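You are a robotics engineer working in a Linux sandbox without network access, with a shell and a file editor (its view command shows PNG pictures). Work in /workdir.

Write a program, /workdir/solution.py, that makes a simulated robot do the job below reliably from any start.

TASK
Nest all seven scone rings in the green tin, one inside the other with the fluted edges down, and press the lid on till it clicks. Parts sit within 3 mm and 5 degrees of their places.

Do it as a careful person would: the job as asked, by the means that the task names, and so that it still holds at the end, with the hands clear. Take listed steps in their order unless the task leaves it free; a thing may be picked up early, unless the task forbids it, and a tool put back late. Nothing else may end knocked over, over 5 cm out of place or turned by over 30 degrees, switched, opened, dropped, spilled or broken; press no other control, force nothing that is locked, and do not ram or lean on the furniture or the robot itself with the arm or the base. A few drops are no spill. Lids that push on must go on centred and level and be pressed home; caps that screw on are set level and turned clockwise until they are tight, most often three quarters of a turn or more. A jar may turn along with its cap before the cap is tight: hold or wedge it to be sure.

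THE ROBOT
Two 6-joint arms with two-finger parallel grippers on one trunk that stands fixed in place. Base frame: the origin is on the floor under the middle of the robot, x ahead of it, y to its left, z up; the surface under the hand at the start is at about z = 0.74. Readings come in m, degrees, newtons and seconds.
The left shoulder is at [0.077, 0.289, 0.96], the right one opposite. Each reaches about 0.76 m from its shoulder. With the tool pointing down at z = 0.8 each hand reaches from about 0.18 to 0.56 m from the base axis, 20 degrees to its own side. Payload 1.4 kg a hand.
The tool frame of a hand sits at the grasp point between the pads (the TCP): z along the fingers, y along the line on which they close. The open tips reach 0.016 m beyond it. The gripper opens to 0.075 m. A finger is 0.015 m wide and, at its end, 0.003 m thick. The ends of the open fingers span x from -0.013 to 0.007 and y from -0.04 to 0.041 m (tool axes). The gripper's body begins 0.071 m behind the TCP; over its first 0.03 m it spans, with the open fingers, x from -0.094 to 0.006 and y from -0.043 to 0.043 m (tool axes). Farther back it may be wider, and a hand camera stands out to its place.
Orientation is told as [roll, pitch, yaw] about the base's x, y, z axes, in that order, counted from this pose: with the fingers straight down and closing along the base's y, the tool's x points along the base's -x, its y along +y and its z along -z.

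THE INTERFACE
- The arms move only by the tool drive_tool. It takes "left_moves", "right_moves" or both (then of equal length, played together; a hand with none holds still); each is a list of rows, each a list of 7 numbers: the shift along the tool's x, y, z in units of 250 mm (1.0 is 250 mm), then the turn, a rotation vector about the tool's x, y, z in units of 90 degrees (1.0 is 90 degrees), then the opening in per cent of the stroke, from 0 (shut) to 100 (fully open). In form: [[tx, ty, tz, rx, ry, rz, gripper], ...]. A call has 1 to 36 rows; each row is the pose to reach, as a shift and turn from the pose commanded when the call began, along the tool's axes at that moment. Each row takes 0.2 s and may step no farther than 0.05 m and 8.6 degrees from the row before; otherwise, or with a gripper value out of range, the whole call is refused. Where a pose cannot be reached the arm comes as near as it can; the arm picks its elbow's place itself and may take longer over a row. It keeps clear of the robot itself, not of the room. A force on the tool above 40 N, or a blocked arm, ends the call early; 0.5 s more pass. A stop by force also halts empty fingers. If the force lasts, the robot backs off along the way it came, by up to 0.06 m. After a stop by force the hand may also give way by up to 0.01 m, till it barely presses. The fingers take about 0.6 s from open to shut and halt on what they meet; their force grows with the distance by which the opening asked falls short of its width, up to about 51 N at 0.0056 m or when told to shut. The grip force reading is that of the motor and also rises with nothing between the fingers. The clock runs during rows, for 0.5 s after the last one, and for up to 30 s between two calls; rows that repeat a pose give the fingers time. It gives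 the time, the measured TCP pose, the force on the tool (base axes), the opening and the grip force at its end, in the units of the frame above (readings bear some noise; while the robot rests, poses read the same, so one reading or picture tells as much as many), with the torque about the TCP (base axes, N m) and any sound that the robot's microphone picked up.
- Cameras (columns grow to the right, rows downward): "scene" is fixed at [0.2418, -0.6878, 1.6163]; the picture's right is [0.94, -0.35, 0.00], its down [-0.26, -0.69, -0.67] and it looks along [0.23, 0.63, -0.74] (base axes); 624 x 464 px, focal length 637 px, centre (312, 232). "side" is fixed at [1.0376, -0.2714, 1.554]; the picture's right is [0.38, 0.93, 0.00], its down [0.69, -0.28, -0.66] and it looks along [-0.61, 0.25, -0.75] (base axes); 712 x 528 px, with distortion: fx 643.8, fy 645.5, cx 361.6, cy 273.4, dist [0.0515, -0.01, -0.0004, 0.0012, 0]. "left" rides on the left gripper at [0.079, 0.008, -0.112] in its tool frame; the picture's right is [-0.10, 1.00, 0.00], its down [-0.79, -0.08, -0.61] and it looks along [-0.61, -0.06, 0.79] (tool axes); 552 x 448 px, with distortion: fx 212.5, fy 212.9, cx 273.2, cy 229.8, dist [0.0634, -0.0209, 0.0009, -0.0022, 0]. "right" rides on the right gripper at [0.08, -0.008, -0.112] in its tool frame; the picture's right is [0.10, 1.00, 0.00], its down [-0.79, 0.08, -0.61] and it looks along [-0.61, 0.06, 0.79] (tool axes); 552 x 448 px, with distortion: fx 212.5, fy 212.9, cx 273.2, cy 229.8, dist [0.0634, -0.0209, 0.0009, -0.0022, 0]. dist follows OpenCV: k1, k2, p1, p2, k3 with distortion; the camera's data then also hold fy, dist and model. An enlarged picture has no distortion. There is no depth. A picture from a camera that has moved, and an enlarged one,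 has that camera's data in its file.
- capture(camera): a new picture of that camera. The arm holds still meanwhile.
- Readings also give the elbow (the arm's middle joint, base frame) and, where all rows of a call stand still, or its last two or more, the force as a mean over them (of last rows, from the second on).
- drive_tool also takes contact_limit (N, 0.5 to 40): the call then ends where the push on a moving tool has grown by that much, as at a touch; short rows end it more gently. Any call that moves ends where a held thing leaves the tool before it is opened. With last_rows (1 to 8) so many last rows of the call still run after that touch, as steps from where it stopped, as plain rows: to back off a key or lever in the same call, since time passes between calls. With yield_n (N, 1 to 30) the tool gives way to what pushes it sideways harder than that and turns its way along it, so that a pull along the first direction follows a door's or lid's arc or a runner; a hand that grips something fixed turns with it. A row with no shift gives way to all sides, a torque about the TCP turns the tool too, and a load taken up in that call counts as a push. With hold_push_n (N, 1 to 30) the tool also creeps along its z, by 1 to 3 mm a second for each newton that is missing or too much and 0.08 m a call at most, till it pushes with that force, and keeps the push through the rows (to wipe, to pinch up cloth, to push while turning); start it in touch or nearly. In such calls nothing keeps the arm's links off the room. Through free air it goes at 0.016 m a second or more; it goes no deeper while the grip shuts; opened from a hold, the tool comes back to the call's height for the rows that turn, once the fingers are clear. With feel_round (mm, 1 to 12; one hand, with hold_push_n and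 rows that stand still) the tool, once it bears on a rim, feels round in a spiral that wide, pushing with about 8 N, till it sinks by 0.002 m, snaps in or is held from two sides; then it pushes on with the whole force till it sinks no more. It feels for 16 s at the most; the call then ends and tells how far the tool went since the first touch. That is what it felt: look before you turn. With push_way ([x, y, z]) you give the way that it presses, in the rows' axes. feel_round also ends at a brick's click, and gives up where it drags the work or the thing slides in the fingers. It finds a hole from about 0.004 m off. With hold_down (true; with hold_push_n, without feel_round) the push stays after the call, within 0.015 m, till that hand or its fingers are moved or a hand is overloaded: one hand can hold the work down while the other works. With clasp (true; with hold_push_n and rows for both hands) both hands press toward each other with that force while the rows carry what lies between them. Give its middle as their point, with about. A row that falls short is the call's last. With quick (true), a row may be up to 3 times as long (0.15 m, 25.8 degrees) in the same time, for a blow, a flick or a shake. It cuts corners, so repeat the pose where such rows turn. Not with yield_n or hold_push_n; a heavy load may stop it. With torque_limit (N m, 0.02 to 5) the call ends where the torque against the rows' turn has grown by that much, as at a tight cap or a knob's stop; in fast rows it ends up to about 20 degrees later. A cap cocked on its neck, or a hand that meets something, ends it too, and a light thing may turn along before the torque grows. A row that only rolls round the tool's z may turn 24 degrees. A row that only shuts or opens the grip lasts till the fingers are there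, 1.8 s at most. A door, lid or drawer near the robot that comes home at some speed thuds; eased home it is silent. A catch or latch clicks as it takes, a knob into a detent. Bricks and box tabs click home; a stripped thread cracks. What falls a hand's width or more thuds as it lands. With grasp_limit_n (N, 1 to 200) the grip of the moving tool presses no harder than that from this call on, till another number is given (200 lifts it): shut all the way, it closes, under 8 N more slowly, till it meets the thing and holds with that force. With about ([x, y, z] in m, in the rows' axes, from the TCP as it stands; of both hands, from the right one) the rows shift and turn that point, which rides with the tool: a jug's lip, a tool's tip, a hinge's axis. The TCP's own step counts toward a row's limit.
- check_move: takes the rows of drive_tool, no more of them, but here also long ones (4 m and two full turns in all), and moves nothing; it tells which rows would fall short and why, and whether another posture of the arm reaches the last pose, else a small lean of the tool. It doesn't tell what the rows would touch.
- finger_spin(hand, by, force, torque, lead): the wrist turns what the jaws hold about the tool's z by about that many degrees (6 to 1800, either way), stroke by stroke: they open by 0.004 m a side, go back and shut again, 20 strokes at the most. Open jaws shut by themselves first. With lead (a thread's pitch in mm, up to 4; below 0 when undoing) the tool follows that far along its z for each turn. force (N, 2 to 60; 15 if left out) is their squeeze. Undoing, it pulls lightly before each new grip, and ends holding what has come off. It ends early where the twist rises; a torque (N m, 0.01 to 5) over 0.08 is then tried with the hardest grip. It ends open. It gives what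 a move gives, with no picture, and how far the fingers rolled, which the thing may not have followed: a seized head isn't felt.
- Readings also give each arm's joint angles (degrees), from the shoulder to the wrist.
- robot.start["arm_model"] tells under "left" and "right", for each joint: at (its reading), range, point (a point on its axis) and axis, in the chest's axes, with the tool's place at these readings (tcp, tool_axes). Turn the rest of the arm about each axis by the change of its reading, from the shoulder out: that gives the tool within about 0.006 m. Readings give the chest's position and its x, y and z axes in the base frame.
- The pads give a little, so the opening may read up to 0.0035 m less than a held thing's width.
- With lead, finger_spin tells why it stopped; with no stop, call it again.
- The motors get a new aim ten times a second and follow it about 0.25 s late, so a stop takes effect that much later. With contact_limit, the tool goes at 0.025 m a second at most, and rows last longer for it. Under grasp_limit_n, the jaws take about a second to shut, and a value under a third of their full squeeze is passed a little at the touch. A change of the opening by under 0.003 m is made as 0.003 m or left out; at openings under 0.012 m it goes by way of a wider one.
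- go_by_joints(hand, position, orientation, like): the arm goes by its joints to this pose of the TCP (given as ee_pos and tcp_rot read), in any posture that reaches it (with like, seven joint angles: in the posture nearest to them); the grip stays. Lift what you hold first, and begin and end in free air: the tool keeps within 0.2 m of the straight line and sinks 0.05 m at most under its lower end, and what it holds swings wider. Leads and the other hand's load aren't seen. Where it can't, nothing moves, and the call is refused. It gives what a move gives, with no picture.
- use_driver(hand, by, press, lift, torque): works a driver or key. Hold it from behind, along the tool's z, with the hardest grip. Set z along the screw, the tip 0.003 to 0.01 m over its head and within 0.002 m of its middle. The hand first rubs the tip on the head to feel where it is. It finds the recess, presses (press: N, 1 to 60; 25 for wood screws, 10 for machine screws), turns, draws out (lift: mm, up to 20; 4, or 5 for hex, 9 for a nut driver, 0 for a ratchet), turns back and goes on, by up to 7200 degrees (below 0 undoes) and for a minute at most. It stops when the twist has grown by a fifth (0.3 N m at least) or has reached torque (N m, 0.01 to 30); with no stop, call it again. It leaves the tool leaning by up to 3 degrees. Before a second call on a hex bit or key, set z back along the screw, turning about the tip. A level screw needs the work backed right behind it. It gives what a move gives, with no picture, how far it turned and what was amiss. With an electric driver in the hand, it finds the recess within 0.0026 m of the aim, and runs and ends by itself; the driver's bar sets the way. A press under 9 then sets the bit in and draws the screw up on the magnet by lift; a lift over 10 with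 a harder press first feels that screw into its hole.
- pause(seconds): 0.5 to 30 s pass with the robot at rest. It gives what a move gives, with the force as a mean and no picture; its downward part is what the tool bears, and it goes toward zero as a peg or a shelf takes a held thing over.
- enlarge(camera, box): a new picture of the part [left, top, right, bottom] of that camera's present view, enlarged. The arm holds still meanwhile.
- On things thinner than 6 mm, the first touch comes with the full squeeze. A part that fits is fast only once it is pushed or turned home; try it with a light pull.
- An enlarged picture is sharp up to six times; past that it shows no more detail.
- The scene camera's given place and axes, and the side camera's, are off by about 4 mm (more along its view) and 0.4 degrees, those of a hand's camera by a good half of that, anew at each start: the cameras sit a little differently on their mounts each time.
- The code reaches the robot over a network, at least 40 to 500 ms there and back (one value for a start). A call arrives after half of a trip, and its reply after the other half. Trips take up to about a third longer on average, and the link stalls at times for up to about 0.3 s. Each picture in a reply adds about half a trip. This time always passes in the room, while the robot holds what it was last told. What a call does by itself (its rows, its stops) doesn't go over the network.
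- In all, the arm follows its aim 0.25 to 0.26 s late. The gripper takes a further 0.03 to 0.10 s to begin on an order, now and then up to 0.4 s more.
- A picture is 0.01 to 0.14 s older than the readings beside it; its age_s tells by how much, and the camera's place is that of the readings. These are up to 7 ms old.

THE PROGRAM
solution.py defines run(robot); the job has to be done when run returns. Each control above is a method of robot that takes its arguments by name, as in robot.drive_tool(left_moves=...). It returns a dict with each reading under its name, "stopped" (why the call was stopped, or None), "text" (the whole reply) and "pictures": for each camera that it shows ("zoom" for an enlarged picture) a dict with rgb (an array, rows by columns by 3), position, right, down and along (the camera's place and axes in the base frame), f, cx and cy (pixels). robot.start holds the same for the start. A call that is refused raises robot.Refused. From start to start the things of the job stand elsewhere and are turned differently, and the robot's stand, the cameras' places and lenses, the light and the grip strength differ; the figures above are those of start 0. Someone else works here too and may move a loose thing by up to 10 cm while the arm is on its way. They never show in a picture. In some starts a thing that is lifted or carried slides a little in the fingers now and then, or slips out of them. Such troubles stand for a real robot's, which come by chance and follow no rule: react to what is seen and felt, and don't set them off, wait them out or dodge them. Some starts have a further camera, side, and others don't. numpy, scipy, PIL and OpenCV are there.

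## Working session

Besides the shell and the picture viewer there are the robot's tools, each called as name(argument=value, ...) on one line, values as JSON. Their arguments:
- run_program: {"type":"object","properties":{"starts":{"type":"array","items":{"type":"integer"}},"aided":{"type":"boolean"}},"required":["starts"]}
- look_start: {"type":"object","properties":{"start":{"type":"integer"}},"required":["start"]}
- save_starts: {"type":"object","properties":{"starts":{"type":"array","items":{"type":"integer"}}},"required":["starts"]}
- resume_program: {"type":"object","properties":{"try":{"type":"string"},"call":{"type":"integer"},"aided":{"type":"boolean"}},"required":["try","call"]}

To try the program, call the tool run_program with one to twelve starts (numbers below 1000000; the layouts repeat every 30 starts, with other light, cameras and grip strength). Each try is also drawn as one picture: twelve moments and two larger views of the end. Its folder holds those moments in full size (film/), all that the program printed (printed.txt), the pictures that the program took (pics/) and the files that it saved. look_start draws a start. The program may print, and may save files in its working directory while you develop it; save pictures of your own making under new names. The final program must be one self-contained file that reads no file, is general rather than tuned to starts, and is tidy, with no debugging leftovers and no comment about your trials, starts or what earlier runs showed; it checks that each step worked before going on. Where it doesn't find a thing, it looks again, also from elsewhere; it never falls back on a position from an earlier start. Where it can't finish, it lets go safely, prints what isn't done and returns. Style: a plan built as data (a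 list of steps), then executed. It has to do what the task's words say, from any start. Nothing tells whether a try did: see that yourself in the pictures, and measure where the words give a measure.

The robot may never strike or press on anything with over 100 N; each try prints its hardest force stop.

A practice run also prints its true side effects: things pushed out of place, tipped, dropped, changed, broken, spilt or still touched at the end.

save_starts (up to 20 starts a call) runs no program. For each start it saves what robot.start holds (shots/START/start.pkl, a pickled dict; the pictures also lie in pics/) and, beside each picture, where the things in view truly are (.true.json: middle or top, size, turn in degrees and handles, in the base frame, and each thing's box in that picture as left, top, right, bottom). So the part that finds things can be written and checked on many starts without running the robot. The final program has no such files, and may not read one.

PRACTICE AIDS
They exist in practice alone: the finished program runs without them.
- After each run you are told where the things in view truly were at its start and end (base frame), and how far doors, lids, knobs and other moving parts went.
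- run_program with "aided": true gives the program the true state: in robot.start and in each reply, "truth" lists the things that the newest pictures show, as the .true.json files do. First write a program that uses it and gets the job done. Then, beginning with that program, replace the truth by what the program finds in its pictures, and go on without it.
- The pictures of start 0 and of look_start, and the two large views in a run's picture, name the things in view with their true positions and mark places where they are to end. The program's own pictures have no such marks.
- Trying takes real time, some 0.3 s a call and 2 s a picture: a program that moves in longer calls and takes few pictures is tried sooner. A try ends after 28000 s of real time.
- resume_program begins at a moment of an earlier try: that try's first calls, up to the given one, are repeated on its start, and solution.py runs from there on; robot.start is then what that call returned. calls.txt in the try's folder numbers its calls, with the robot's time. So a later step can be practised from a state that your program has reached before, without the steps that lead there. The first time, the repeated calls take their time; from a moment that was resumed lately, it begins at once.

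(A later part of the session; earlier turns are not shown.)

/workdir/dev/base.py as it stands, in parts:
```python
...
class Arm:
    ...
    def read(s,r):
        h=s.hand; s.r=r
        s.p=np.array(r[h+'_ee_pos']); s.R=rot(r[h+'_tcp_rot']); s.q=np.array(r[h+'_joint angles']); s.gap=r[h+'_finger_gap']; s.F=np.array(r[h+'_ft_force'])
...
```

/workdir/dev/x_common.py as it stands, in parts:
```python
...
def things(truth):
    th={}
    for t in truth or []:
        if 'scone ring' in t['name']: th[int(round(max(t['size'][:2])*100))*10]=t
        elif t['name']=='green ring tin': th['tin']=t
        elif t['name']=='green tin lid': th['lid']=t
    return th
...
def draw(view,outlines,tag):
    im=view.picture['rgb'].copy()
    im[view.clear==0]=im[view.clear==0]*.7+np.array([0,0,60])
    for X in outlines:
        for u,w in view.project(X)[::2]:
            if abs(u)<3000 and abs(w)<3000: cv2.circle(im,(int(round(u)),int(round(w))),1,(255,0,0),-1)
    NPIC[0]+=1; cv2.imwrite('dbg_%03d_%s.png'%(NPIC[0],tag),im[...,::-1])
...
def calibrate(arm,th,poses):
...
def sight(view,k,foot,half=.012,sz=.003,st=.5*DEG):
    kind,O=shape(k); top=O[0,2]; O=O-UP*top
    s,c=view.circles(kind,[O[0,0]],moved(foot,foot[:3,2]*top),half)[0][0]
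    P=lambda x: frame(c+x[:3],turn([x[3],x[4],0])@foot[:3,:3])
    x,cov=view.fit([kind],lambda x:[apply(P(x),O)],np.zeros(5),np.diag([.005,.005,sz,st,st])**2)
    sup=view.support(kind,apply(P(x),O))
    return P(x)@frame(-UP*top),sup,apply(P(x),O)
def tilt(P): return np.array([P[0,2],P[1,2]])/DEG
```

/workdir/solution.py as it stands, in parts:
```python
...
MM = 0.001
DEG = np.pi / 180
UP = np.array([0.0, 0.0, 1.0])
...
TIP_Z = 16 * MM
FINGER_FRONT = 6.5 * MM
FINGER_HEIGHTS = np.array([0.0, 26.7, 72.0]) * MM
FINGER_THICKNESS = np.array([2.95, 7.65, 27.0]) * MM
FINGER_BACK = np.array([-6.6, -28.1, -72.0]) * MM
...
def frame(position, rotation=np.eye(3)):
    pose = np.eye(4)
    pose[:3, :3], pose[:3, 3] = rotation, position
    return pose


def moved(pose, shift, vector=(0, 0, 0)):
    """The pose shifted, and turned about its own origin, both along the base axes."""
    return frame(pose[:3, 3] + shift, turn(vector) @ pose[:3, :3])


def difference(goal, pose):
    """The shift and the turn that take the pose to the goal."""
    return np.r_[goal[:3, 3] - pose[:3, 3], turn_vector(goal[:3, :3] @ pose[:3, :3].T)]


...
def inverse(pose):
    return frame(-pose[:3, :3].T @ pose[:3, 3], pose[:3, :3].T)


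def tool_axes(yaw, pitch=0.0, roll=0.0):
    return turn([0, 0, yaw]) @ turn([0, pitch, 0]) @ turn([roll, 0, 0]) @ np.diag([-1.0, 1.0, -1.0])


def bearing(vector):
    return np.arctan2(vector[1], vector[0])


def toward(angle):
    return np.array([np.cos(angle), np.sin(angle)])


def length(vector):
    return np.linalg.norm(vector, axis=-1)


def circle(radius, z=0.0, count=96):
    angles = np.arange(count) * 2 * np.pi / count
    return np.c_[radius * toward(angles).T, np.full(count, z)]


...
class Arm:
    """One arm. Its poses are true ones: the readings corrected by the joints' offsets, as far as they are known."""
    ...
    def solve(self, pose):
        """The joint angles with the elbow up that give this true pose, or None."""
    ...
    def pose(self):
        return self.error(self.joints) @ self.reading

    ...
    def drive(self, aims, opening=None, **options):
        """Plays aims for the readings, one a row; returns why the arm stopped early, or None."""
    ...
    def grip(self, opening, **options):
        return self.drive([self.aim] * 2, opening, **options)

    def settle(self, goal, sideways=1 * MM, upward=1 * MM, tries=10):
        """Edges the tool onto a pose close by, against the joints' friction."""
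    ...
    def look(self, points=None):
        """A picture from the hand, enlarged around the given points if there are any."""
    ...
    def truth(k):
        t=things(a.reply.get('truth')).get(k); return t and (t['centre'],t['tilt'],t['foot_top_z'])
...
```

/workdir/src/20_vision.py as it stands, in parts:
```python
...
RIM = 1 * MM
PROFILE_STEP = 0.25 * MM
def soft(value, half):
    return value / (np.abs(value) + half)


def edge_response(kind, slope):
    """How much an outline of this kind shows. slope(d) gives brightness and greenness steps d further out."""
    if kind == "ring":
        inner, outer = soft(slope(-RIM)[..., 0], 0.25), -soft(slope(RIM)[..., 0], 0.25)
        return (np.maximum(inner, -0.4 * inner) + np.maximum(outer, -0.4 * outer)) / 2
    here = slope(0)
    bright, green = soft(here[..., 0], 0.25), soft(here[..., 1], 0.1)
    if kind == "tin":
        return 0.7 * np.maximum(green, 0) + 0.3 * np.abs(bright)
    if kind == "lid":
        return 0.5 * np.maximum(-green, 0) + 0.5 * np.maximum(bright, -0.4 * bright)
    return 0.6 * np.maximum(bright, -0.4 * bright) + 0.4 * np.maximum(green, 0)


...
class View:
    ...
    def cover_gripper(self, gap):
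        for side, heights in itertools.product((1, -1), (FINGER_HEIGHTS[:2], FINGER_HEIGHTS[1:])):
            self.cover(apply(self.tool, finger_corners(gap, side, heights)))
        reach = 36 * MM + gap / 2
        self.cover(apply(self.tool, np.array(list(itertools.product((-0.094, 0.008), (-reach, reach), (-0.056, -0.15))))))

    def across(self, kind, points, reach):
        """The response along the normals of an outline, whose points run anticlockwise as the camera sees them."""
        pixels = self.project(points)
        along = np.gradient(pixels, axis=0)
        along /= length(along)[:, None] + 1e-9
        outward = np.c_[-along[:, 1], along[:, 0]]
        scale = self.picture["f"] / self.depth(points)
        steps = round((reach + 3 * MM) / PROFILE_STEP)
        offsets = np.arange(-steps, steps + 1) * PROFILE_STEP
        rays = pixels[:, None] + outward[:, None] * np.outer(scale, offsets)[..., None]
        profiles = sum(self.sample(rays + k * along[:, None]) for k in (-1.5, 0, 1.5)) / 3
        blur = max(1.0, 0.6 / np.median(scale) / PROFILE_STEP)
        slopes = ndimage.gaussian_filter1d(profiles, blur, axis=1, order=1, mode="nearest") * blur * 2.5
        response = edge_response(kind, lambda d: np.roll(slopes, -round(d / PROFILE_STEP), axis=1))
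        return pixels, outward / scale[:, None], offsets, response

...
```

View /workdir/tmp/a.png

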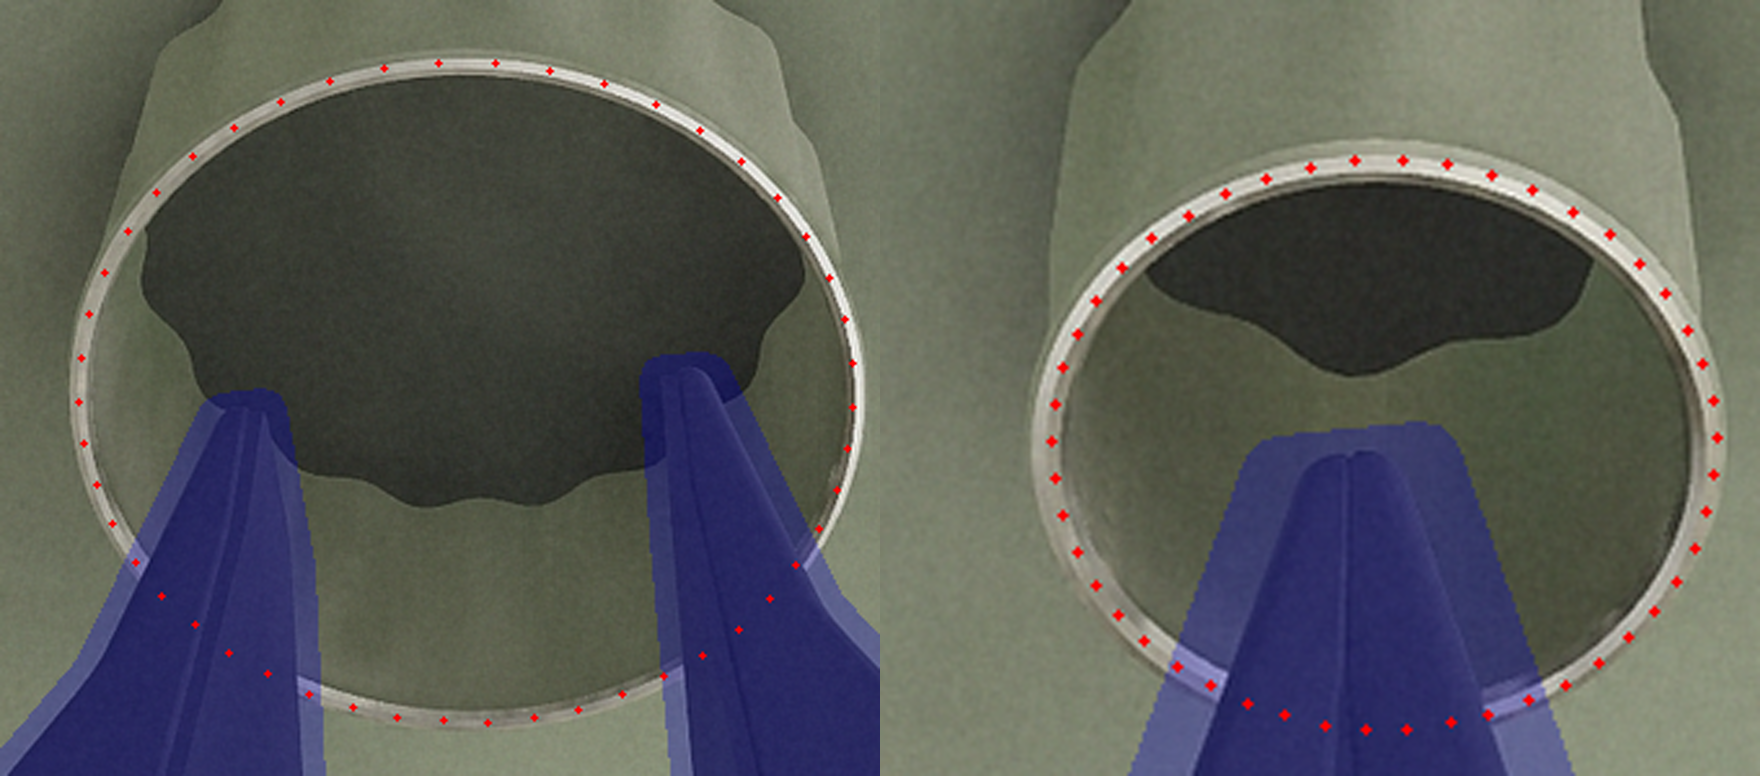

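```bash
cd /workdir; df -h . | tail -1; python3 - <<'E'
import re
s=open('src/20_vision.py').read()
s=s.replace('''        inner, outer = soft(slope(-RIM)[..., 0], 0.25), -soft(slope(RIM)[..., 0], 0.25)
        return (np.maximum(inner, -0.4 * inner) + np.maximum(outer, -0.4 * outer)) / 2
''','''        inner, outer = (soft(side * (slope(-side * RIM) + slope(-side * RIM / 2))[..., 0], 0.3) for side in (1, -1))
        return (np.maximum(inner, -0.3 * inner) + np.maximum(outer, -0.3 * outer)) / 2
''')
s=s.replace("blur = max(1.0, 0.6 / np.median(scale) / PROFILE_STEP)","blur = max(1.2, 0.6 / np.median(scale) / PROFILE_STEP)")
open('src/20_vision.py','w').write(s)
E
cat >> dev/x_common.py <<'E'
class Spy:
    def __init__(s,robot): s._r=robot; s.start=robot.start; s.Refused=robot.Refused; s.n=0; s.pics=0; s.truth={}; s.log=[]; s.views=[]; s.truth.update(things(robot.start.get('truth')))
    def __getattr__(s,k):
        f=getattr(s._r,k)
        def g(**kw):
            r=f(**kw); s.n+=1; s.pics+=len(r.get('pictures',{}))
            if r.get('pictures'): s.truth.update(things(r.get('truth')))
            s.log.append((s.n,k,kw,{a:b for a,b in r.items() if a not in('pictures','text')}))
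            return r
        return g
    def keep(s,view,**kw): s.views.append(dict(call=s.n,pic=s.pics,meta={k:v for k,v in view.picture.items() if k!='rgb'},pose=view.pose,tool=view.tool,truth=dict(s.truth),**kw))
    def save(s): pickle.dump((s.log,s.views),open('log.pkl','wb'))
def hold_geometry(k,lean):
    R=k/2000-.0017; c,s=np.cos(lean),np.sin(lean)
    for h in np.arange(22,4,-1)*MM:
        d=TIP_Z*c+FINGER_FRONT*s-h
        H=np.array([0,*FINGER_HEIGHTS]); X=np.array([FINGER_FRONT,*FINGER_BACK])
        pts=[]
        for HH,XX in ((FINGER_HEIGHTS,np.full(3,FINGER_FRONT)),(H,X)):
            D=(TIP_Z-HH)*c+XX*s; U=(TIP_Z-HH)*s-XX*c
            pts.append([np.interp(-d,-D,U),np.interp(-d,-D,np.interp(HH,FINGER_HEIGHTS,FINGER_THICKNESS))])
        a,b=np.array(pts); L=length(b-a); n=np.array([-(b-a)[1],(b-a)[0]])/L
        if L/2>=R: continue
        centre=(a+b)/2-n*np.sqrt(R*R-L*L/4)
        if np.sqrt(R*R-a[1]**2)-L/2>=.003: break
    return h,d,centre[0],-2*centre[1]
E
cat > dev/e4.py <<'E'
def run(robot):
    robot=Spy(robot)
    try: go(robot)
    finally: robot.save()
def go(robot):
    th=robot.truth; A={h:Arm(robot,h) for h in ('left','right')}
    a=A['left']; b=A['right']
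    b.go(frame([.27,-.35,.98],tool_axes(0)))
    def axes(p,lean=0,dy=0): return tool_axes(bearing(np.array(p[:2])-a.base)+dy*DEG,-lean)
    P=lambda p,dy=0: frame(p,axes(p,0,dy))
    calibrate(a,th,[P([.34,.25,.95]),P([.40,.25,.88],45),P([.40,.15,.88],-45)])
    tr=lambda k: np.r_[th[k]['centre'][:2],th[k]['foot_top_z'][0]]
    def see(k,tag,foot,v=None,**kw):
        if v is None: v=a.look(circle((.065 if k=='tin' else k/2000+.02),.03)+foot[:3,3]); v.cover_gripper(a.gap); robot.keep(v,tag=tag,k=k,gap=a.gap,foot=foot)
        F,sup,O=sight(v,k,foot,**kw); draw(v,[O],tag)
        print('  ',robot.n,tag,k,'err',(F[:3,3]-tr(k))*1000,'tilt',tilt(F),th[k]['tilt'],'in tool',(inverse(v.tool)@F)[:3,3]*1000,np.round(sup,2).tolist(),'gap',a.gap); return F,v
    for k in range(90,20,-10):
        a.look()
        for lean in np.arange(0,27,2)*DEG:
            if all(a.solve(frame(np.r_[tr(j)[:2],.835],axes(tr(j),lean))) is not None and a.solve(frame(np.r_[tr(j)[:2],.835],axes(tr(j),lean)))[2]>34*DEG for j in (k,'tin')): break
        else: print('skip',k); continue
        h,d,u,gap=hold_geometry(k,lean); print('RING',k,'lean',round(lean/DEG),'h',h,'gap',round(gap*1000,1),'u',round(u*1000,1))
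        def tool(p,up):
            R=axes(p,lean); return frame(np.r_[p[:2]-u*toward(bearing(p[:2]-a.base)),p[2]+.032+d+up],R)
        narrow=max(gap-.012,.0015)
        a.go(moved(a.pose,[0,0,.86-a.pose[2,3]]),tool(tr(k),.085),tool(tr(k),h+.012),opening=narrow)
        F,v=see(k,'above',frame(tr(k)),sz=.001)
        p=F[:3,3]; a.settle(tool(p,h+.002)); a.go(tool(p,0),pace=.01); a.settle(tool(p,0))
        a.grip(min(gap+.004,.075)); print('   gap',a.gap, a.reply['stopped'])
        rel=inverse(a.pose)@F
        a.go(tool(p,.02),pace=.01)
        G,v=see(k,'lifted',a.pose@rel,st=1.5*DEG,sz=.001); rel=inverse(v.tool)@G
        T=frame(tr('tin'))
        def over(T,up):
            R=axes(T[:3,3],lean); return frame(T[:3,3]+UP*up-R@rel[:3,3],R)
        print('  ',a.go(tool(p,.055),over(T,.055)))
        T,v=see('tin','hover',T); see(k,'hoverring',a.pose@rel,v,st=1.5*DEG,sz=.001,half=.004)
        for up in (.045,.037,.030,.022,.014,.007,.003):
            goal=over(T,up); m=difference(goal,a.pose); a.drive([moved(a.aim,m[:3])]); e=difference(goal,a.pose)[:3]*1000; n=robot.n
            ok=a.settle(goal,.001 if up>.004 else .0005,.003 if up>.004 else .001); print('    ',up,e,robot.n-n,ok,end=';')
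        print()
        T,v=see('tin','low',T); G,_=see(k,'lowring',a.pose@rel,v,st=1.5*DEG,sz=.001,half=.004); print('   offset',(G[:3,3]-T[:3,3])*1000)
        a.grip(narrow); a.go(over(T,h+.015),pace=.01)
        T,v=see('tin','after',T); G,_=see(k,'afterring',moved(T,UP*.001),v,st=.1*DEG,sz=.0001,half=.004); print('   OFFSET',(G[:3,3]-T[:3,3])*1000,'true',(tr(k)-tr('tin'))*1000)
    a.look(); p=tr('lid'); lean=0
    def tool(p,up): return frame(p+UP*(.016+TIP_Z+up),axes(p,lean))
    a.go(moved(a.pose,[0,0,.86-a.pose[2,3]]),tool(p,.085),opening=.045)
    for up in (.085,.03):
        a.go(tool(p,up)); v=a.look(circle(.075,.02)+p); robot.keep(v,tag='lid',k='lid',gap=a.gap)
    p=tr('lid'); a.go(tool(p,0),pace=.01); a.settle(tool(p,0)); a.grip(0); print('knob',a.gap)
    a.go(tool(p,.06)); v=a.look(circle(.075,.07)+p); robot.keep(v,tag='lidheld',k='lid',gap=a.gap); print(robot.n,th['lid'])
    rel=inverse(v.tool)@frame(tr('lid')); T=frame(tr('tin'))
    for up in (.07,.045):
        a.go(over(T,up)); a.settle(over(T,up),.0005); v=a.look(circle(.075,.04)+T[:3,3]); robot.keep(v,tag='lidover',k='lid',gap=a.gap); print(robot.n,tr('lid')-tr('tin'),th['lid']['tilt'])
    for i in range(18):
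        st=a.drive([moved(a.aim,-UP*.003)]*3); print(robot.n,'aim',round(a.aim[2,3]*1000,1),a.reading[:3,3]*1000,a.reply['left_ft_force'],st,[l for l in a.reply['text'].split('\n') if not l.startswith(('left','right','chest','clock'))])
        if st: break
    v=a.look(circle(.075,.04)+T[:3,3]); print(th['lid'],th['tin'])
    a.grip(.045); a.go(over(T,.10)); v=a.look(circle(.075,.04)+T[:3,3]); robot.keep(v,tag='lidon',k='lid',gap=a.gap)
E
cat src/[123]0*.py dev/x_common.py dev/e4.py > solution.py; python3 -c "
import solution as s
for k in (90,60,40,30):
    print(k,[tuple(round(float(v)*1000,1) for v in s.hold_geometry(k,l*s.DEG)) for l in (0,20,40,58)])
"
```

```text
/dev/vda        252G  1.7G   80G   3% /
90 [(22.0, -6.0, 8.9, 67.3), (22.0, -4.7, 2.0, 69.8), (22.0, -5.6, -4.4, 67.8), (22.0, -8.0, -15.1, 56.3)]
60 [(22.0, -6.0, 8.9, 33.8), (22.0, -4.7, 3.0, 37.4), (22.0, -5.6, -2.2, 35.2), (22.0, -8.0, -10.7, 20.8)]
40 [(18.0, -2.0, 7.3, 11.8), (22.0, -4.7, 3.7, 12.8), (20.0, -3.6, 0.4, 12.7), (13.0, 1.0, 1.1, 13.5)]
30 [(7.0, 9.0, 2.9, 10.5), (11.0, 6.3, 4.1, 10.1), (9.0, 7.4, 5.4, 11.7), (8.0, 6.0, 4.8, 10.8)]
```

run_program(starts=[28], aided=true)

```text
start 28: the program ran to its end; ended at 326 s after 326 calls; force stops 3, the hardest at 158 N; side effects: none; picture: runs/008_start28/film.png
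truly, at the start (base frame, m): green ring tin middle [0.316, 0.404, 0.76], turned 24.0 degrees; fluted scone ring middle [0.321, 0.184, 0.756], turned -87.0 degrees; fluted scone ring middle [0.41, 0.307, 0.756], turned -89.0 degrees; fluted scone ring middle [0.534, -0.027, 0.756], turned 32.0 degrees; fluted scone ring middle [0.426, 0.468, 0.756], turned 33.0 degrees; fluted scone ring middle [0.485, 0.363, 0.756], turned -130.0 degrees; fluted scone ring middle [0.472, 0.101, 0.756], turned 19.0 degrees; fluted scone ring middle [0.581, 0.22, 0.756], turned 136.0 degrees; green tin lid middle [0.29, 0.652, 0.757], turned -52.0 degrees; leaflet middle [0.65, 0.473, 0.873], turned -45.0 degrees
truly, at the end (base frame, m): green ring tin middle [0.318, 0.415, 0.76], turned 26.0 degrees; fluted scone ring middle [0.375, 0.28, 0.754], turned -116.0 degrees; fluted scone ring middle [0.407, 0.306, 0.756], turned -86.0 degrees; fluted scone ring middle [0.321, 0.414, 0.76], turned 90.0 degrees; fluted scone ring middle [0.32, 0.414, 0.76], turned 33.0 degrees; fluted scone ring middle [0.321, 0.414, 0.76], turned -113.0 degrees; fluted scone ring middle [0.319, 0.415, 0.76], turned 68.0 degrees; fluted scone ring middle [0.318, 0.416, 0.76], turned 163.0 degrees; green tin lid middle [0.318, 0.415, 0.788], turned -85.0 degrees; leaflet middle [0.65, 0.473, 0.873], turned -45.0 degrees
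 in tool [ 33.8 -15.5  74.4] [0.5, 0.94] gap 0.0022
   277 afterring 30 err [-61.1 135.7   3.1] tilt [ 0.5 -0.4] 90 in tool [ 36.3 -18.5  73.4] [0.12, 1.0] gap 0.0022
   OFFSET [-1.  -3.8  1. ] true [  57. -133.   -4.]
knob 0.0218
287 {'name': 'green tin lid', 'centre': [0.293, 0.652, 0.812], 'size': [0.11, 0.11, 0.033], 'yaw': -52.0, 'tilt': 0, 'foot_top_z': [0.795, 0.828]}
293 [0.  0.  0.1] 1
304 [0. 0. 0.] 1
305 aim 822.3 [316.5 419.9 825. ] [1.1, 0.8, -0.2] None ['stops so far: 3, the hardest at 158 N']
306 aim 819.3 [316.3 419.8 822.1] [0.6, -0.9, 1.2] None ['stops so far: 3, the hardest at 158 N']
307 aim 816.3 [316.7 419.7 821.1] [0.2, 0.2, 1.6] None ['stops so far: 3, the hardest at 158 N']
308 aim 813.3 [317.5 420.5 818.8] [1.0, -0.6, 1.8] None ['stops so far: 3, the hardest at 158 N']
309 aim 810.3 [316.3 419.4 815.2] [-0.6, -1.3, 3.2] None ['stops so far: 3, the hardest at 158 N']
310 aim 807.3 [316.3 419.2 814.4] [-0.7, -1.6, 3.9] None ['stops so far: 3, the hardest at 158 N']
311 aim 804.3 [315.8 419.7 813.7] [-0.7, -0.6, 6.5] None ['stops so far: 3, the hardest at 158 N']
312 aim 801.3 [315.5 419.6 812.5] [-0.8, -1.8, 7.3] None ['stops so far: 3, the hardest at 158 N']
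313 aim 798.3 [315.5 419.7 812.3] [-0.2, -2.3, 9.1] None ['stops so far: 3, the hardest at 158 N']
314 aim 795.3 [315.6 419.4 812.1] [-1.8, -1.4, 11.2] None ['stops so far: 3, the hardest at 158 N']
315 aim 792.3 [315.5 419.4 811.6] [-2.2, -1.4, 13.2] None ['stops so far: 3, the hardest at 158 N']
316 aim 789.3 [315.7 419.  811.1] [-1.6, -0.5, 15.7] None ['stops so far: 3, the hardest at 158 N']
317 aim 786.3 [315.5 419.4 810.8] [-0.5, -0.8, 18.0] None ['stops so far: 3, the hardest at 158 N']
318 aim 783.3 [315.4 419.1 810. ] [-0.7, -0.3, 17.9] None ['heard: snap', 'stops so far: 3, the hardest at 158 N']
319 aim 780.3 [315.4 419.4 809.7] [-0.7, -0.9, 20.9] None ['stops so far: 3, the hardest at 158 N']
320 aim 777.3 [315.4 419.5 809.5] [-0.1, -1.4, 22.8] None ['stops so far: 3, the hardest at 158 N']
321 aim 774.3 [315.4 419.4 809.3] [-0.5, -1.1, 24.7] None ['stops so far: 3, the hardest at 158 N']
322 aim 771.3 [315.4 419.4 809.1] [-1.1, -1.3, 27.2] None ['stops so far: 3, the hardest at 158 N']
{'name': 'green tin lid', 'centre': [0.318, 0.415, 0.788], 'size': [0.11, 0.11, 0.033], 'yaw': -85.0, 'tilt': 0, 'foot_top_z': [0.771, 0.804]} {'name': 'green ring tin', 'centre': [0.318, 0.415, 0.76], 'size': [0.102, 0.102, 0.04], 'yaw': 26.0, 'tilt': 0, 'foot_top_z': [0.74, 0.78]}
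```

```bash
cd /workdir && ls && ls src dev runs && cat src/10_geo.py
```

```text
dev
pics
runs
shots
solution.py
src
start0
tmp
dev:
a1.py
a2.py
a3.py
a4.py
base.py
e1.py
e2.py
e3.py
e4.py
truth.py
vis0.py
x_common.py

runs:
003_start12
004_start15
005_start11
005_start15
006_start15
007_start15
008_start28

src:
10_geo.py
20_vision.py
30_arm.py
"""Nests seven scone rings in their tin, the largest first, and presses the lid on.

Lengths are in metres and angles in radians unless a name says otherwise. A pose is a 4 x 4 matrix in the base frame.
"""
import itertools
from dataclasses import dataclass

import cv2
import numpy as np
from scipy import ndimage

MM = 0.001
DEG = np.pi / 180
UP = np.array([0.0, 0.0, 1.0])
TABLE = 0.74

# The fingers, in tool axes: where they end, their edge that faces the camera, and how they grow from the tip up.
TIP_Z = 16 * MM
FINGER_FRONT = 6.5 * MM
FINGER_HEIGHTS = np.array([0.0, 26.7, 72.0]) * MM
FINGER_THICKNESS = np.array([2.95, 7.65, 27.0]) * MM
FINGER_BACK = np.array([-6.6, -28.1, -72.0]) * MM
STROKE = 75 * MM


# ------------------------------------------------------------------------------------------------------- geometry

def turn(vector):
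    return cv2.Rodrigues(np.array(vector, float))[0]


def turn_vector(rotation):
    return cv2.Rodrigues(np.ascontiguousarray(rotation))[0].ravel()


def frame(position, rotation=np.eye(3)):
    pose = np.eye(4)
    pose[:3, :3], pose[:3, 3] = rotation, position
    return pose


def moved(pose, shift, vector=(0, 0, 0)):
    """The pose shifted, and turned about its own origin, both along the base axes."""
    return frame(pose[:3, 3] + shift, turn(vector) @ pose[:3, :3])


def difference(goal, pose):
    """The shift and the turn that take the pose to the goal."""
    return np.r_[goal[:3, 3] - pose[:3, 3], turn_vector(goal[:3, :3] @ pose[:3, :3].T)]


def apply(pose, points):
    return points @ pose[:3, :3].T + pose[:3, 3]


def inverse(pose):
    return frame(-pose[:3, :3].T @ pose[:3, 3], pose[:3, :3].T)


def tool_axes(yaw, pitch=0.0, roll=0.0):
    return turn([0, 0, yaw]) @ turn([0, pitch, 0]) @ turn([roll, 0, 0]) @ np.diag([-1.0, 1.0, -1.0])


def bearing(vector):
    return np.arctan2(vector[1], vector[0])


def toward(angle):
    return np.array([np.cos(angle), np.sin(angle)])


def length(vector):
    return np.linalg.norm(vector, axis=-1)


def circle(radius, z=0.0, count=96):
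    angles = np.arange(count) * 2 * np.pi / count
    return np.c_[radius * toward(angles).T, np.full(count, z)]


def finger_section(height):
    """A finger's thickness and the x of its far edge at this height over its tip."""
    return np.interp(height, FINGER_HEIGHTS, FINGER_THICKNESS), np.interp(height, FINGER_HEIGHTS, FINGER_BACK)


def finger_corners(gap, side, heights):
    return np.array([[x, side * (gap / 2 + y), TIP_Z - height] for height in heights
                     for thickness, back in [finger_section(height)] for x in (FINGER_FRONT, back) for y in (0, thickness)])
```

```bash
cd /workdir && cat src/20_vision.py src/30_arm.py
```

```text
# --------------------------------------------------------------------------------------------------------- vision

RIM = 1 * MM
PROFILE_STEP = 0.25 * MM


def soft(value, half):
    return value / (np.abs(value) + half)


def edge_response(kind, slope):
    """How much an outline of this kind shows. slope(d) gives brightness and greenness steps d further out."""
    if kind == "ring":
        inner, outer = (soft(side * (slope(-side * RIM) + slope(-side * RIM / 2))[..., 0], 0.3) for side in (1, -1))
        return (np.maximum(inner, -0.3 * inner) + np.maximum(outer, -0.3 * outer)) / 2
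    here = slope(0)
    bright, green = soft(here[..., 0], 0.25), soft(here[..., 1], 0.1)
    if kind == "tin":
        return 0.7 * np.maximum(green, 0) + 0.3 * np.abs(bright)
    if kind == "lid":
        return 0.5 * np.maximum(-green, 0) + 0.5 * np.maximum(bright, -0.4 * bright)
    return 0.6 * np.maximum(bright, -0.4 * bright) + 0.4 * np.maximum(green, 0)


def camera_pose(picture):
    u, _, vt = np.linalg.svd(np.c_[picture["right"], picture["down"], picture["along"]])
    return frame(picture["position"], u @ vt)


class View:
    """A picture with its camera's pose; a hand's picture also has the tool's pose at that moment."""

    def __init__(self, picture, pose=None, tool=None):
        self.picture, self.tool = picture, tool
        self.pose = camera_pose(picture) if pose is None else pose
        logs = np.log(picture["rgb"].astype(np.float32) + 20)
        self.layers = np.dstack([logs.mean(2), logs[..., 1] - logs[..., 0], logs[..., 1] - logs[..., 2]])
        self.clear = np.zeros(logs.shape[:2], np.uint8)
        self.clear[3:-3, 3:-3] = 1

    def depth(self, points):
        return np.maximum((points - self.pose[:3, 3]) @ self.pose[:3, 2], 2 * MM)

    def project(self, points):
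        picture = self.picture
        x, y = np.moveaxis((points - self.pose[:3, 3]) @ self.pose[:3, :2], -1, 0) / self.depth(points)
        if "dist" in picture:
            k1, k2, p1, p2, _ = picture["dist"]
            r = np.minimum(x * x + y * y, 3.0)
            k = 1 + k1 * r + k2 * r * r
            x, y = x * k + 2 * p1 * x * y + p2 * (r + 2 * x * x), y * k + p1 * (r + 2 * y * y) + 2 * p2 * x * y
        return np.stack([picture["cx"] + picture["f"] * x, picture["cy"] + picture.get("fy", picture["f"]) * y], -1) - 0.5

    def sample(self, pixels):
        return cv2.remap(self.layers, pixels.astype(np.float32), None, cv2.INTER_LINEAR, borderMode=cv2.BORDER_REPLICATE)

    def shows(self, pixels):
        return cv2.remap(self.clear, np.atleast_2d(pixels)[None].astype(np.float32) if pixels.ndim == 2
                         else pixels.astype(np.float32), None, cv2.INTER_NEAREST).reshape(pixels.shape[:-1]) > 0

    def cover(self, corners, margin=1.2 * MM):
        """Marks what the convex body with these corners hides."""
        hull = cv2.convexHull(np.clip(self.project(corners), -3e4, 3e4).round().astype(np.int32))
        width = 1 + 2 * round(margin * self.picture["f"] / self.depth(corners).max())
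        cv2.fillConvexPoly(self.clear, hull, 0)
        cv2.polylines(self.clear, [hull], True, 0, width)

    def cover_gripper(self, gap):
        for side, heights in itertools.product((1, -1), (FINGER_HEIGHTS[:2], FINGER_HEIGHTS[1:])):
            self.cover(apply(self.tool, finger_corners(gap, side, heights)))
        reach = 36 * MM + gap / 2
        self.cover(apply(self.tool, np.array(list(itertools.product((-0.094, 0.008), (-reach, reach), (-0.056, -0.15))))))

    def across(self, kind, points, reach):
        """The response along the normals of an outline, whose points run anticlockwise as the camera sees them."""
        pixels = self.project(points)
        along = np.gradient(pixels, axis=0)
        along /= length(along)[:, None] + 1e-9
        outward = np.c_[-along[:, 1], along[:, 0]]
        scale = self.picture["f"] / self.depth(points)
        steps = round((reach + 3 * MM) / PROFILE_STEP)
        offsets = np.arange(-steps, steps + 1) * PROFILE_STEP
        rays = pixels[:, None] + outward[:, None] * np.outer(scale, offsets)[..., None]
        profiles = sum(self.sample(rays + k * along[:, None]) for k in (-1.5, 0, 1.5)) / 3
        blur = max(1.2, 0.6 / np.median(scale) / PROFILE_STEP)
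        slopes = ndimage.gaussian_filter1d(profiles, blur, axis=1, order=1, mode="nearest") * blur * 2.5
        response = edge_response(kind, lambda d: np.roll(slopes, -round(d / PROFILE_STEP), axis=1))
        return pixels, outward / scale[:, None], offsets, response

    def support(self, kind, points):
        """The mean response on the part of an outline that is in view, and how large that part is."""
        pixels, _, offsets, response = self.across(kind, points, 0)
        seen = self.shows(pixels)
        return response[:, np.abs(offsets) < 0.4 * MM].max(1) @ seen / max(seen.sum(), 12), seen.mean()

    def fit(self, kinds, outlines, guess, covariance, windows=(2.5, 1.5, 1, 1)):
        """Bends outlines(x) onto the picture's edges, from a Gaussian prior on x; returns the posterior."""
        x, prior = np.array(guess, float), np.linalg.inv(covariance)
        for window in np.array(windows) * MM:
            varied = [outlines(x + 1e-5 * unit) for unit in np.eye(len(x))]
            rows, misses, weights = [], [], []
            for index, (kind, points) in enumerate(zip(kinds, outlines(x))):
                pixels, normals, offsets, response = self.across(kind, points, window)
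                best = (response * np.exp(-0.5 * (offsets / window) ** 2) * (np.abs(offsets) < 1.3 * window)).argmax(1)
                before, peak, after = (response[np.arange(len(best)), np.clip(best + k, 0, len(offsets) - 1)] for k in (-1, 0, 1))
                fraction = np.clip(0.5 * (before - after) / np.minimum(before - 2 * peak + after, -1e-6), -1, 1)
                others = self.project(np.array([other[index] for other in varied]))
                rows.append(np.sum((others - pixels) * normals, -1).T / 1e-5)
                misses.append(offsets[best] + fraction * PROFILE_STEP)
                weights.append(self.shows(pixels) * np.clip((peak - 0.08) / 0.4, 0, 1))
            rows, misses, weights = np.vstack(rows), np.concatenate(misses), np.concatenate(weights)
            step = np.zeros(len(x))
            for scale in (1.0, 0.6, 0.4, 0.3, 0.3):
                trust = weights / (1 + ((misses - rows @ step) / (scale * window)) ** 2) ** 2 / (0.5 * MM) ** 2
                information = rows.T @ (rows * trust[:, None]) + prior
                step = np.linalg.solve(information, rows.T @ (trust * misses) - prior @ (x - guess))
            x += step
        return x, np.linalg.inv(information)

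    def flatten(self, plane, half, cell):
        """The picture as seen square on to a plane, around that plane's origin, and where it is in view."""
        axis = np.arange(-round(half / cell), round(half / cell) + 1) * cell
        points = apply(plane, np.dstack([*np.meshgrid(axis, axis), np.zeros((len(axis),) * 2)]))
        pixels = self.project(points)
        return self.sample(pixels), self.shows(pixels) & (self.depth(points) > 0.05), axis

    def circles(self, kind, radii, plane, half, cell=0.5 * MM, count=3):
        """For each radius the likeliest circles of this kind in a plane: lists of (score, centre)."""
        pad = int((max(radii) + 2 * RIM) / cell) + 2
        layers, seen, axis = self.flatten(plane, half + pad * cell, cell)
        blur = max(0.8, 0.6 * self.depth(plane[:3, 3]) / self.picture["f"] / cell)
        dx, dy = (ndimage.gaussian_filter(layers[..., :2], (blur, blur, 0), order=order) * blur * 2.5
                  for order in ((0, 1, 0), (1, 0, 0)))

        def shifted(image, offset):
            matrix = np.float32([[1, 0, offset[0] / cell], [0, 1, offset[1] / cell]])
            return cv2.warpAffine(image, matrix, image.shape[1::-1], flags=cv2.INTER_LINEAR | cv2.WARP_INVERSE_MAP)

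        size = len(axis) - 2 * pad
        sums, counts = np.zeros((2, len(radii), size, size), np.float32)
        for angle in np.arange(48) * np.pi / 24:
            c, s = toward(angle).astype(np.float32)
            slope = dx * c + dy * s
            response = edge_response(kind, lambda d: shifted(slope, d * toward(angle)) if d else slope)
            response = (response - 0.6 * np.abs(soft(dy[..., 0] * c - dx[..., 0] * s, 0.25))) * seen
            for index, radius in enumerate(radii):
                i, j = np.round(pad + radius * toward(angle) / cell).astype(int)
                sums[index] += response[j:j + size, i:i + size]
                counts[index] += seen[j:j + size, i:i + size]
        found = []
        for scores in sums / np.sqrt(48 * np.maximum(counts, 24)):
            rows, columns = np.nonzero(scores == cv2.dilate(scores, np.ones((9, 9), np.uint8)))
            best = np.argsort(-scores[rows, columns])[:count]
            found.append([(float(scores[r, c]), apply(plane, np.array([axis[c + pad], axis[r + pad], 0])))
                          for r, c in zip(rows[best], columns[best])])
        return found


def finger_outlines(gap):
    """The edges of the open fingers that stand out against the table, in tool axes."""
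    outlines = []
    for side in (1, -1):
        def point(height, back, outer):
            thickness, far = finger_section(height)
            return np.array([far if back else FINGER_FRONT, side * (gap / 2 + (thickness if outer else 0.025 * height)), TIP_Z - height])
        tip = np.linspace(point(0, False, True), point(0, False, False), 9)[3:7]
        edges = [np.linspace(point(56 * MM, False, True), point(30 * MM, False, True), 12),
                 np.linspace(point(24 * MM, False, True), point(2 * MM, False, True), 14), tip,
                 np.linspace(point(0, False, False), point(0, True, False), 8)[1:-1],
                 np.linspace(point(3 * MM, True, False), point(26 * MM, True, False), 12)]
        outlines += [edge[::side] for edge in edges]
    return outlines


# ----------------------------------------------------------------------------------------------------------- arms

class Trouble(Exception):
    """A step did not go as planned."""


class Arm:
    """One arm. Its poses are true ones: the readings corrected by the joints' offsets, as far as they are known."""

    def __init__(self, robot, name):
        self.robot, self.name = robot, name
        start = robot.start
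        model = {key: np.array(value) for key, value in start["arm_model"][name].items()}
        chest = frame(start["chest position"], np.array(start["chest axes"]).T)
        self.real = length(model["axis"]) > 0.5
        self.points = apply(chest, model["point"][self.real])
        self.axes = model["axis"][self.real] @ chest[:3, :3].T
        self.limits = model["range"][self.real] * DEG
        self.model_joints = model["at"][self.real] * DEG
        self.model_pose = chest @ frame(model["tcp"], model["tool_axes"].T)
        self.base = self.points[0, :2]
        self.offsets = np.zeros(6)
        self.take(start)
        self.aim, self.opening = self.reading, STROKE
        self.given_mount = inverse(self.reading) @ camera_pose(start["pictures"][name])
        self.mount = self.given_mount

    def chain(self, joints):
        """The tool's pose at these joint angles, and its Jacobian."""
        motion, axes, points = np.eye(4), [], []
        for axis, point, angle in zip(self.axes, self.points, joints - self.model_joints):
            axes.append(motion[:3, :3] @ axis)
            points.append(apply(motion, point))
            rotation = turn(axis * angle)
            motion = motion @ frame(point - rotation @ point, rotation)
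        pose = motion @ self.model_pose
        return pose, np.c_[np.cross(axes, pose[:3, 3] - np.array(points)), axes].T

    def solve(self, pose):
        """The joint angles with the elbow up that give this true pose, or None."""
        joints = np.array([0, 40, 80, 55, 90, 0]) * DEG
        joints[0] = bearing(pose[:2, 3] - self.base) * np.sign(self.axes[0, 2])
        for _ in range(25):
            reached, jacobian = self.chain(joints + self.offsets)
            miss = difference(pose, reached)
            if length(miss) < 0.5 * MM:
                return joints
            step = np.linalg.solve(jacobian.T @ jacobian + 1e-5 * np.eye(6), jacobian.T @ miss)
            joints = np.clip(joints + step / max(1, 2 * np.abs(step).max()), *self.limits.T)
            joints[2] = max(joints[2], STRAIGHT_ELBOW + 4 * DEG)
        return None

    def error(self, joints, offsets=None):
        """The motion that takes a read pose to the true one."""
        return self.chain(joints + (self.offsets if offsets is None else offsets))[0] @ inverse(self.chain(joints)[0])

    @property
    def pose(self):
        return self.error(self.joints) @ self.reading

    def take(self, reply):
        roll, pitch, yaw = np.array(reply[self.name + "_tcp_rot"]) * DEG
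        self.reading = frame(reply[self.name + "_ee_pos"], tool_axes(yaw, pitch, roll))
        self.joints = np.array(reply[self.name + "_joint angles"])[self.real] * DEG
        self.gap = reply[self.name + "_finger_gap"]
        self.reply = reply

    def drive(self, aims, opening=None, **options):
        """Plays aims for the readings, one a row; returns why the arm stopped early, or None."""
        self.opening = self.opening if opening is None else float(np.clip(opening, 0, STROKE))
        for first in range(0, len(aims), 36):
            part = aims[first:first + 36]
            steps = [inverse(self.aim) @ aim for aim in part]
            rows = [[*step[:3, 3] / 0.25, *turn_vector(step[:3, :3]) / (90 * DEG), 100 * self.opening / STROKE] for step in steps]
            self.take(self.robot.drive_tool(**{self.name + "_moves": np.array(rows).tolist()}, **options))
            self.aim = part[-1]
            if self.reply["stopped"]:
                self.aim = self.reading
                return self.reply["stopped"]
        return None

    def route(self, poses, pace):
        """Aims that swing about the arm's base from the present aim through these true poses."""
        aims = [self.aim]
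        for pose in poses:
            joints = self.solve(pose)
            start, end = aims[-1], inverse(self.error(self.joints if joints is None else joints)) @ pose
            swing = bearing(end[:2, 3] - self.base) - bearing(start[:2, 3] - self.base)

            def swung(aim, angle):
                centre = np.r_[self.base, 0]
                return frame(centre, turn(UP * angle)) @ frame(-centre) @ aim

            rest = difference(swung(end, -swing), start)
            distance = length(rest[:3]) + abs(swing) * length(np.array([start[:2, 3], end[:2, 3]]) - self.base).max()
            count = int(max(distance / pace, (length(rest[3:]) + abs(swing)) / (8 * DEG))) + 1
            aims += [swung(moved(start, rest[:3] * share, rest[3:] * share), swing * share) for share in np.arange(1, count + 1) / count]
        return aims[1:]

    def go(self, *poses, opening=None, pace=0.04, **options):
        aims = self.route(poses, pace)
        return self.drive(aims + aims[-1:], opening, **options)

    def grip(self, opening, **options):
        return self.drive([self.aim] * 2, opening, **options)

    def settle(self, goal, sideways=1 * MM, upward=1 * MM, tries=10):
        """Edges the tool onto a pose close by, against the joints' friction."""
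        for _ in range(tries):
            miss = difference(goal, self.pose)
            if length(miss[:2]) < sideways and abs(miss[2]) < upward:
                return True
            aim = moved(self.aim, 0.8 * miss[:3], 0.5 * miss[3:])
            if length(aim[:3, 3] - self.reading[:3, 3]) > 15 * MM or self.drive([aim]):
                return False
        return False

    def look(self, points=None):
        """A picture from the hand, enlarged around the given points if there are any."""
        if points is None:
            picture = self.robot.capture(camera=self.name)["pictures"][self.name]
        else:
            whole = View(self.robot.start["pictures"][self.name], self.pose @ self.mount)
            picture = enlarged(self.robot, self.name, whole, points)
        tool = self.error(self.joints) @ camera_pose(picture) @ inverse(self.given_mount)
        return View(picture, tool @ self.mount, tool)


STRAIGHT_ELBOW = 14 * DEG


def enlarged(robot, camera, whole, points):
    """An enlarged picture that holds these points, which the view `whole` of that camera locates."""
    size = np.array(whole.clear.shape[::-1])
    pixels = np.clip(whole.project(points), 0, size)
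    half = size * np.clip(np.max(np.ptp(pixels, axis=0) / size), 1 / 5, 1) / 2
    middle = np.clip((pixels.min(0) + pixels.max(0)) / 2, half, size - half)
    box = np.r_[middle - half, middle + half].round().astype(int).tolist()
    return robot.enlarge(camera=camera, box=box)["pictures"]["zoom"]
```

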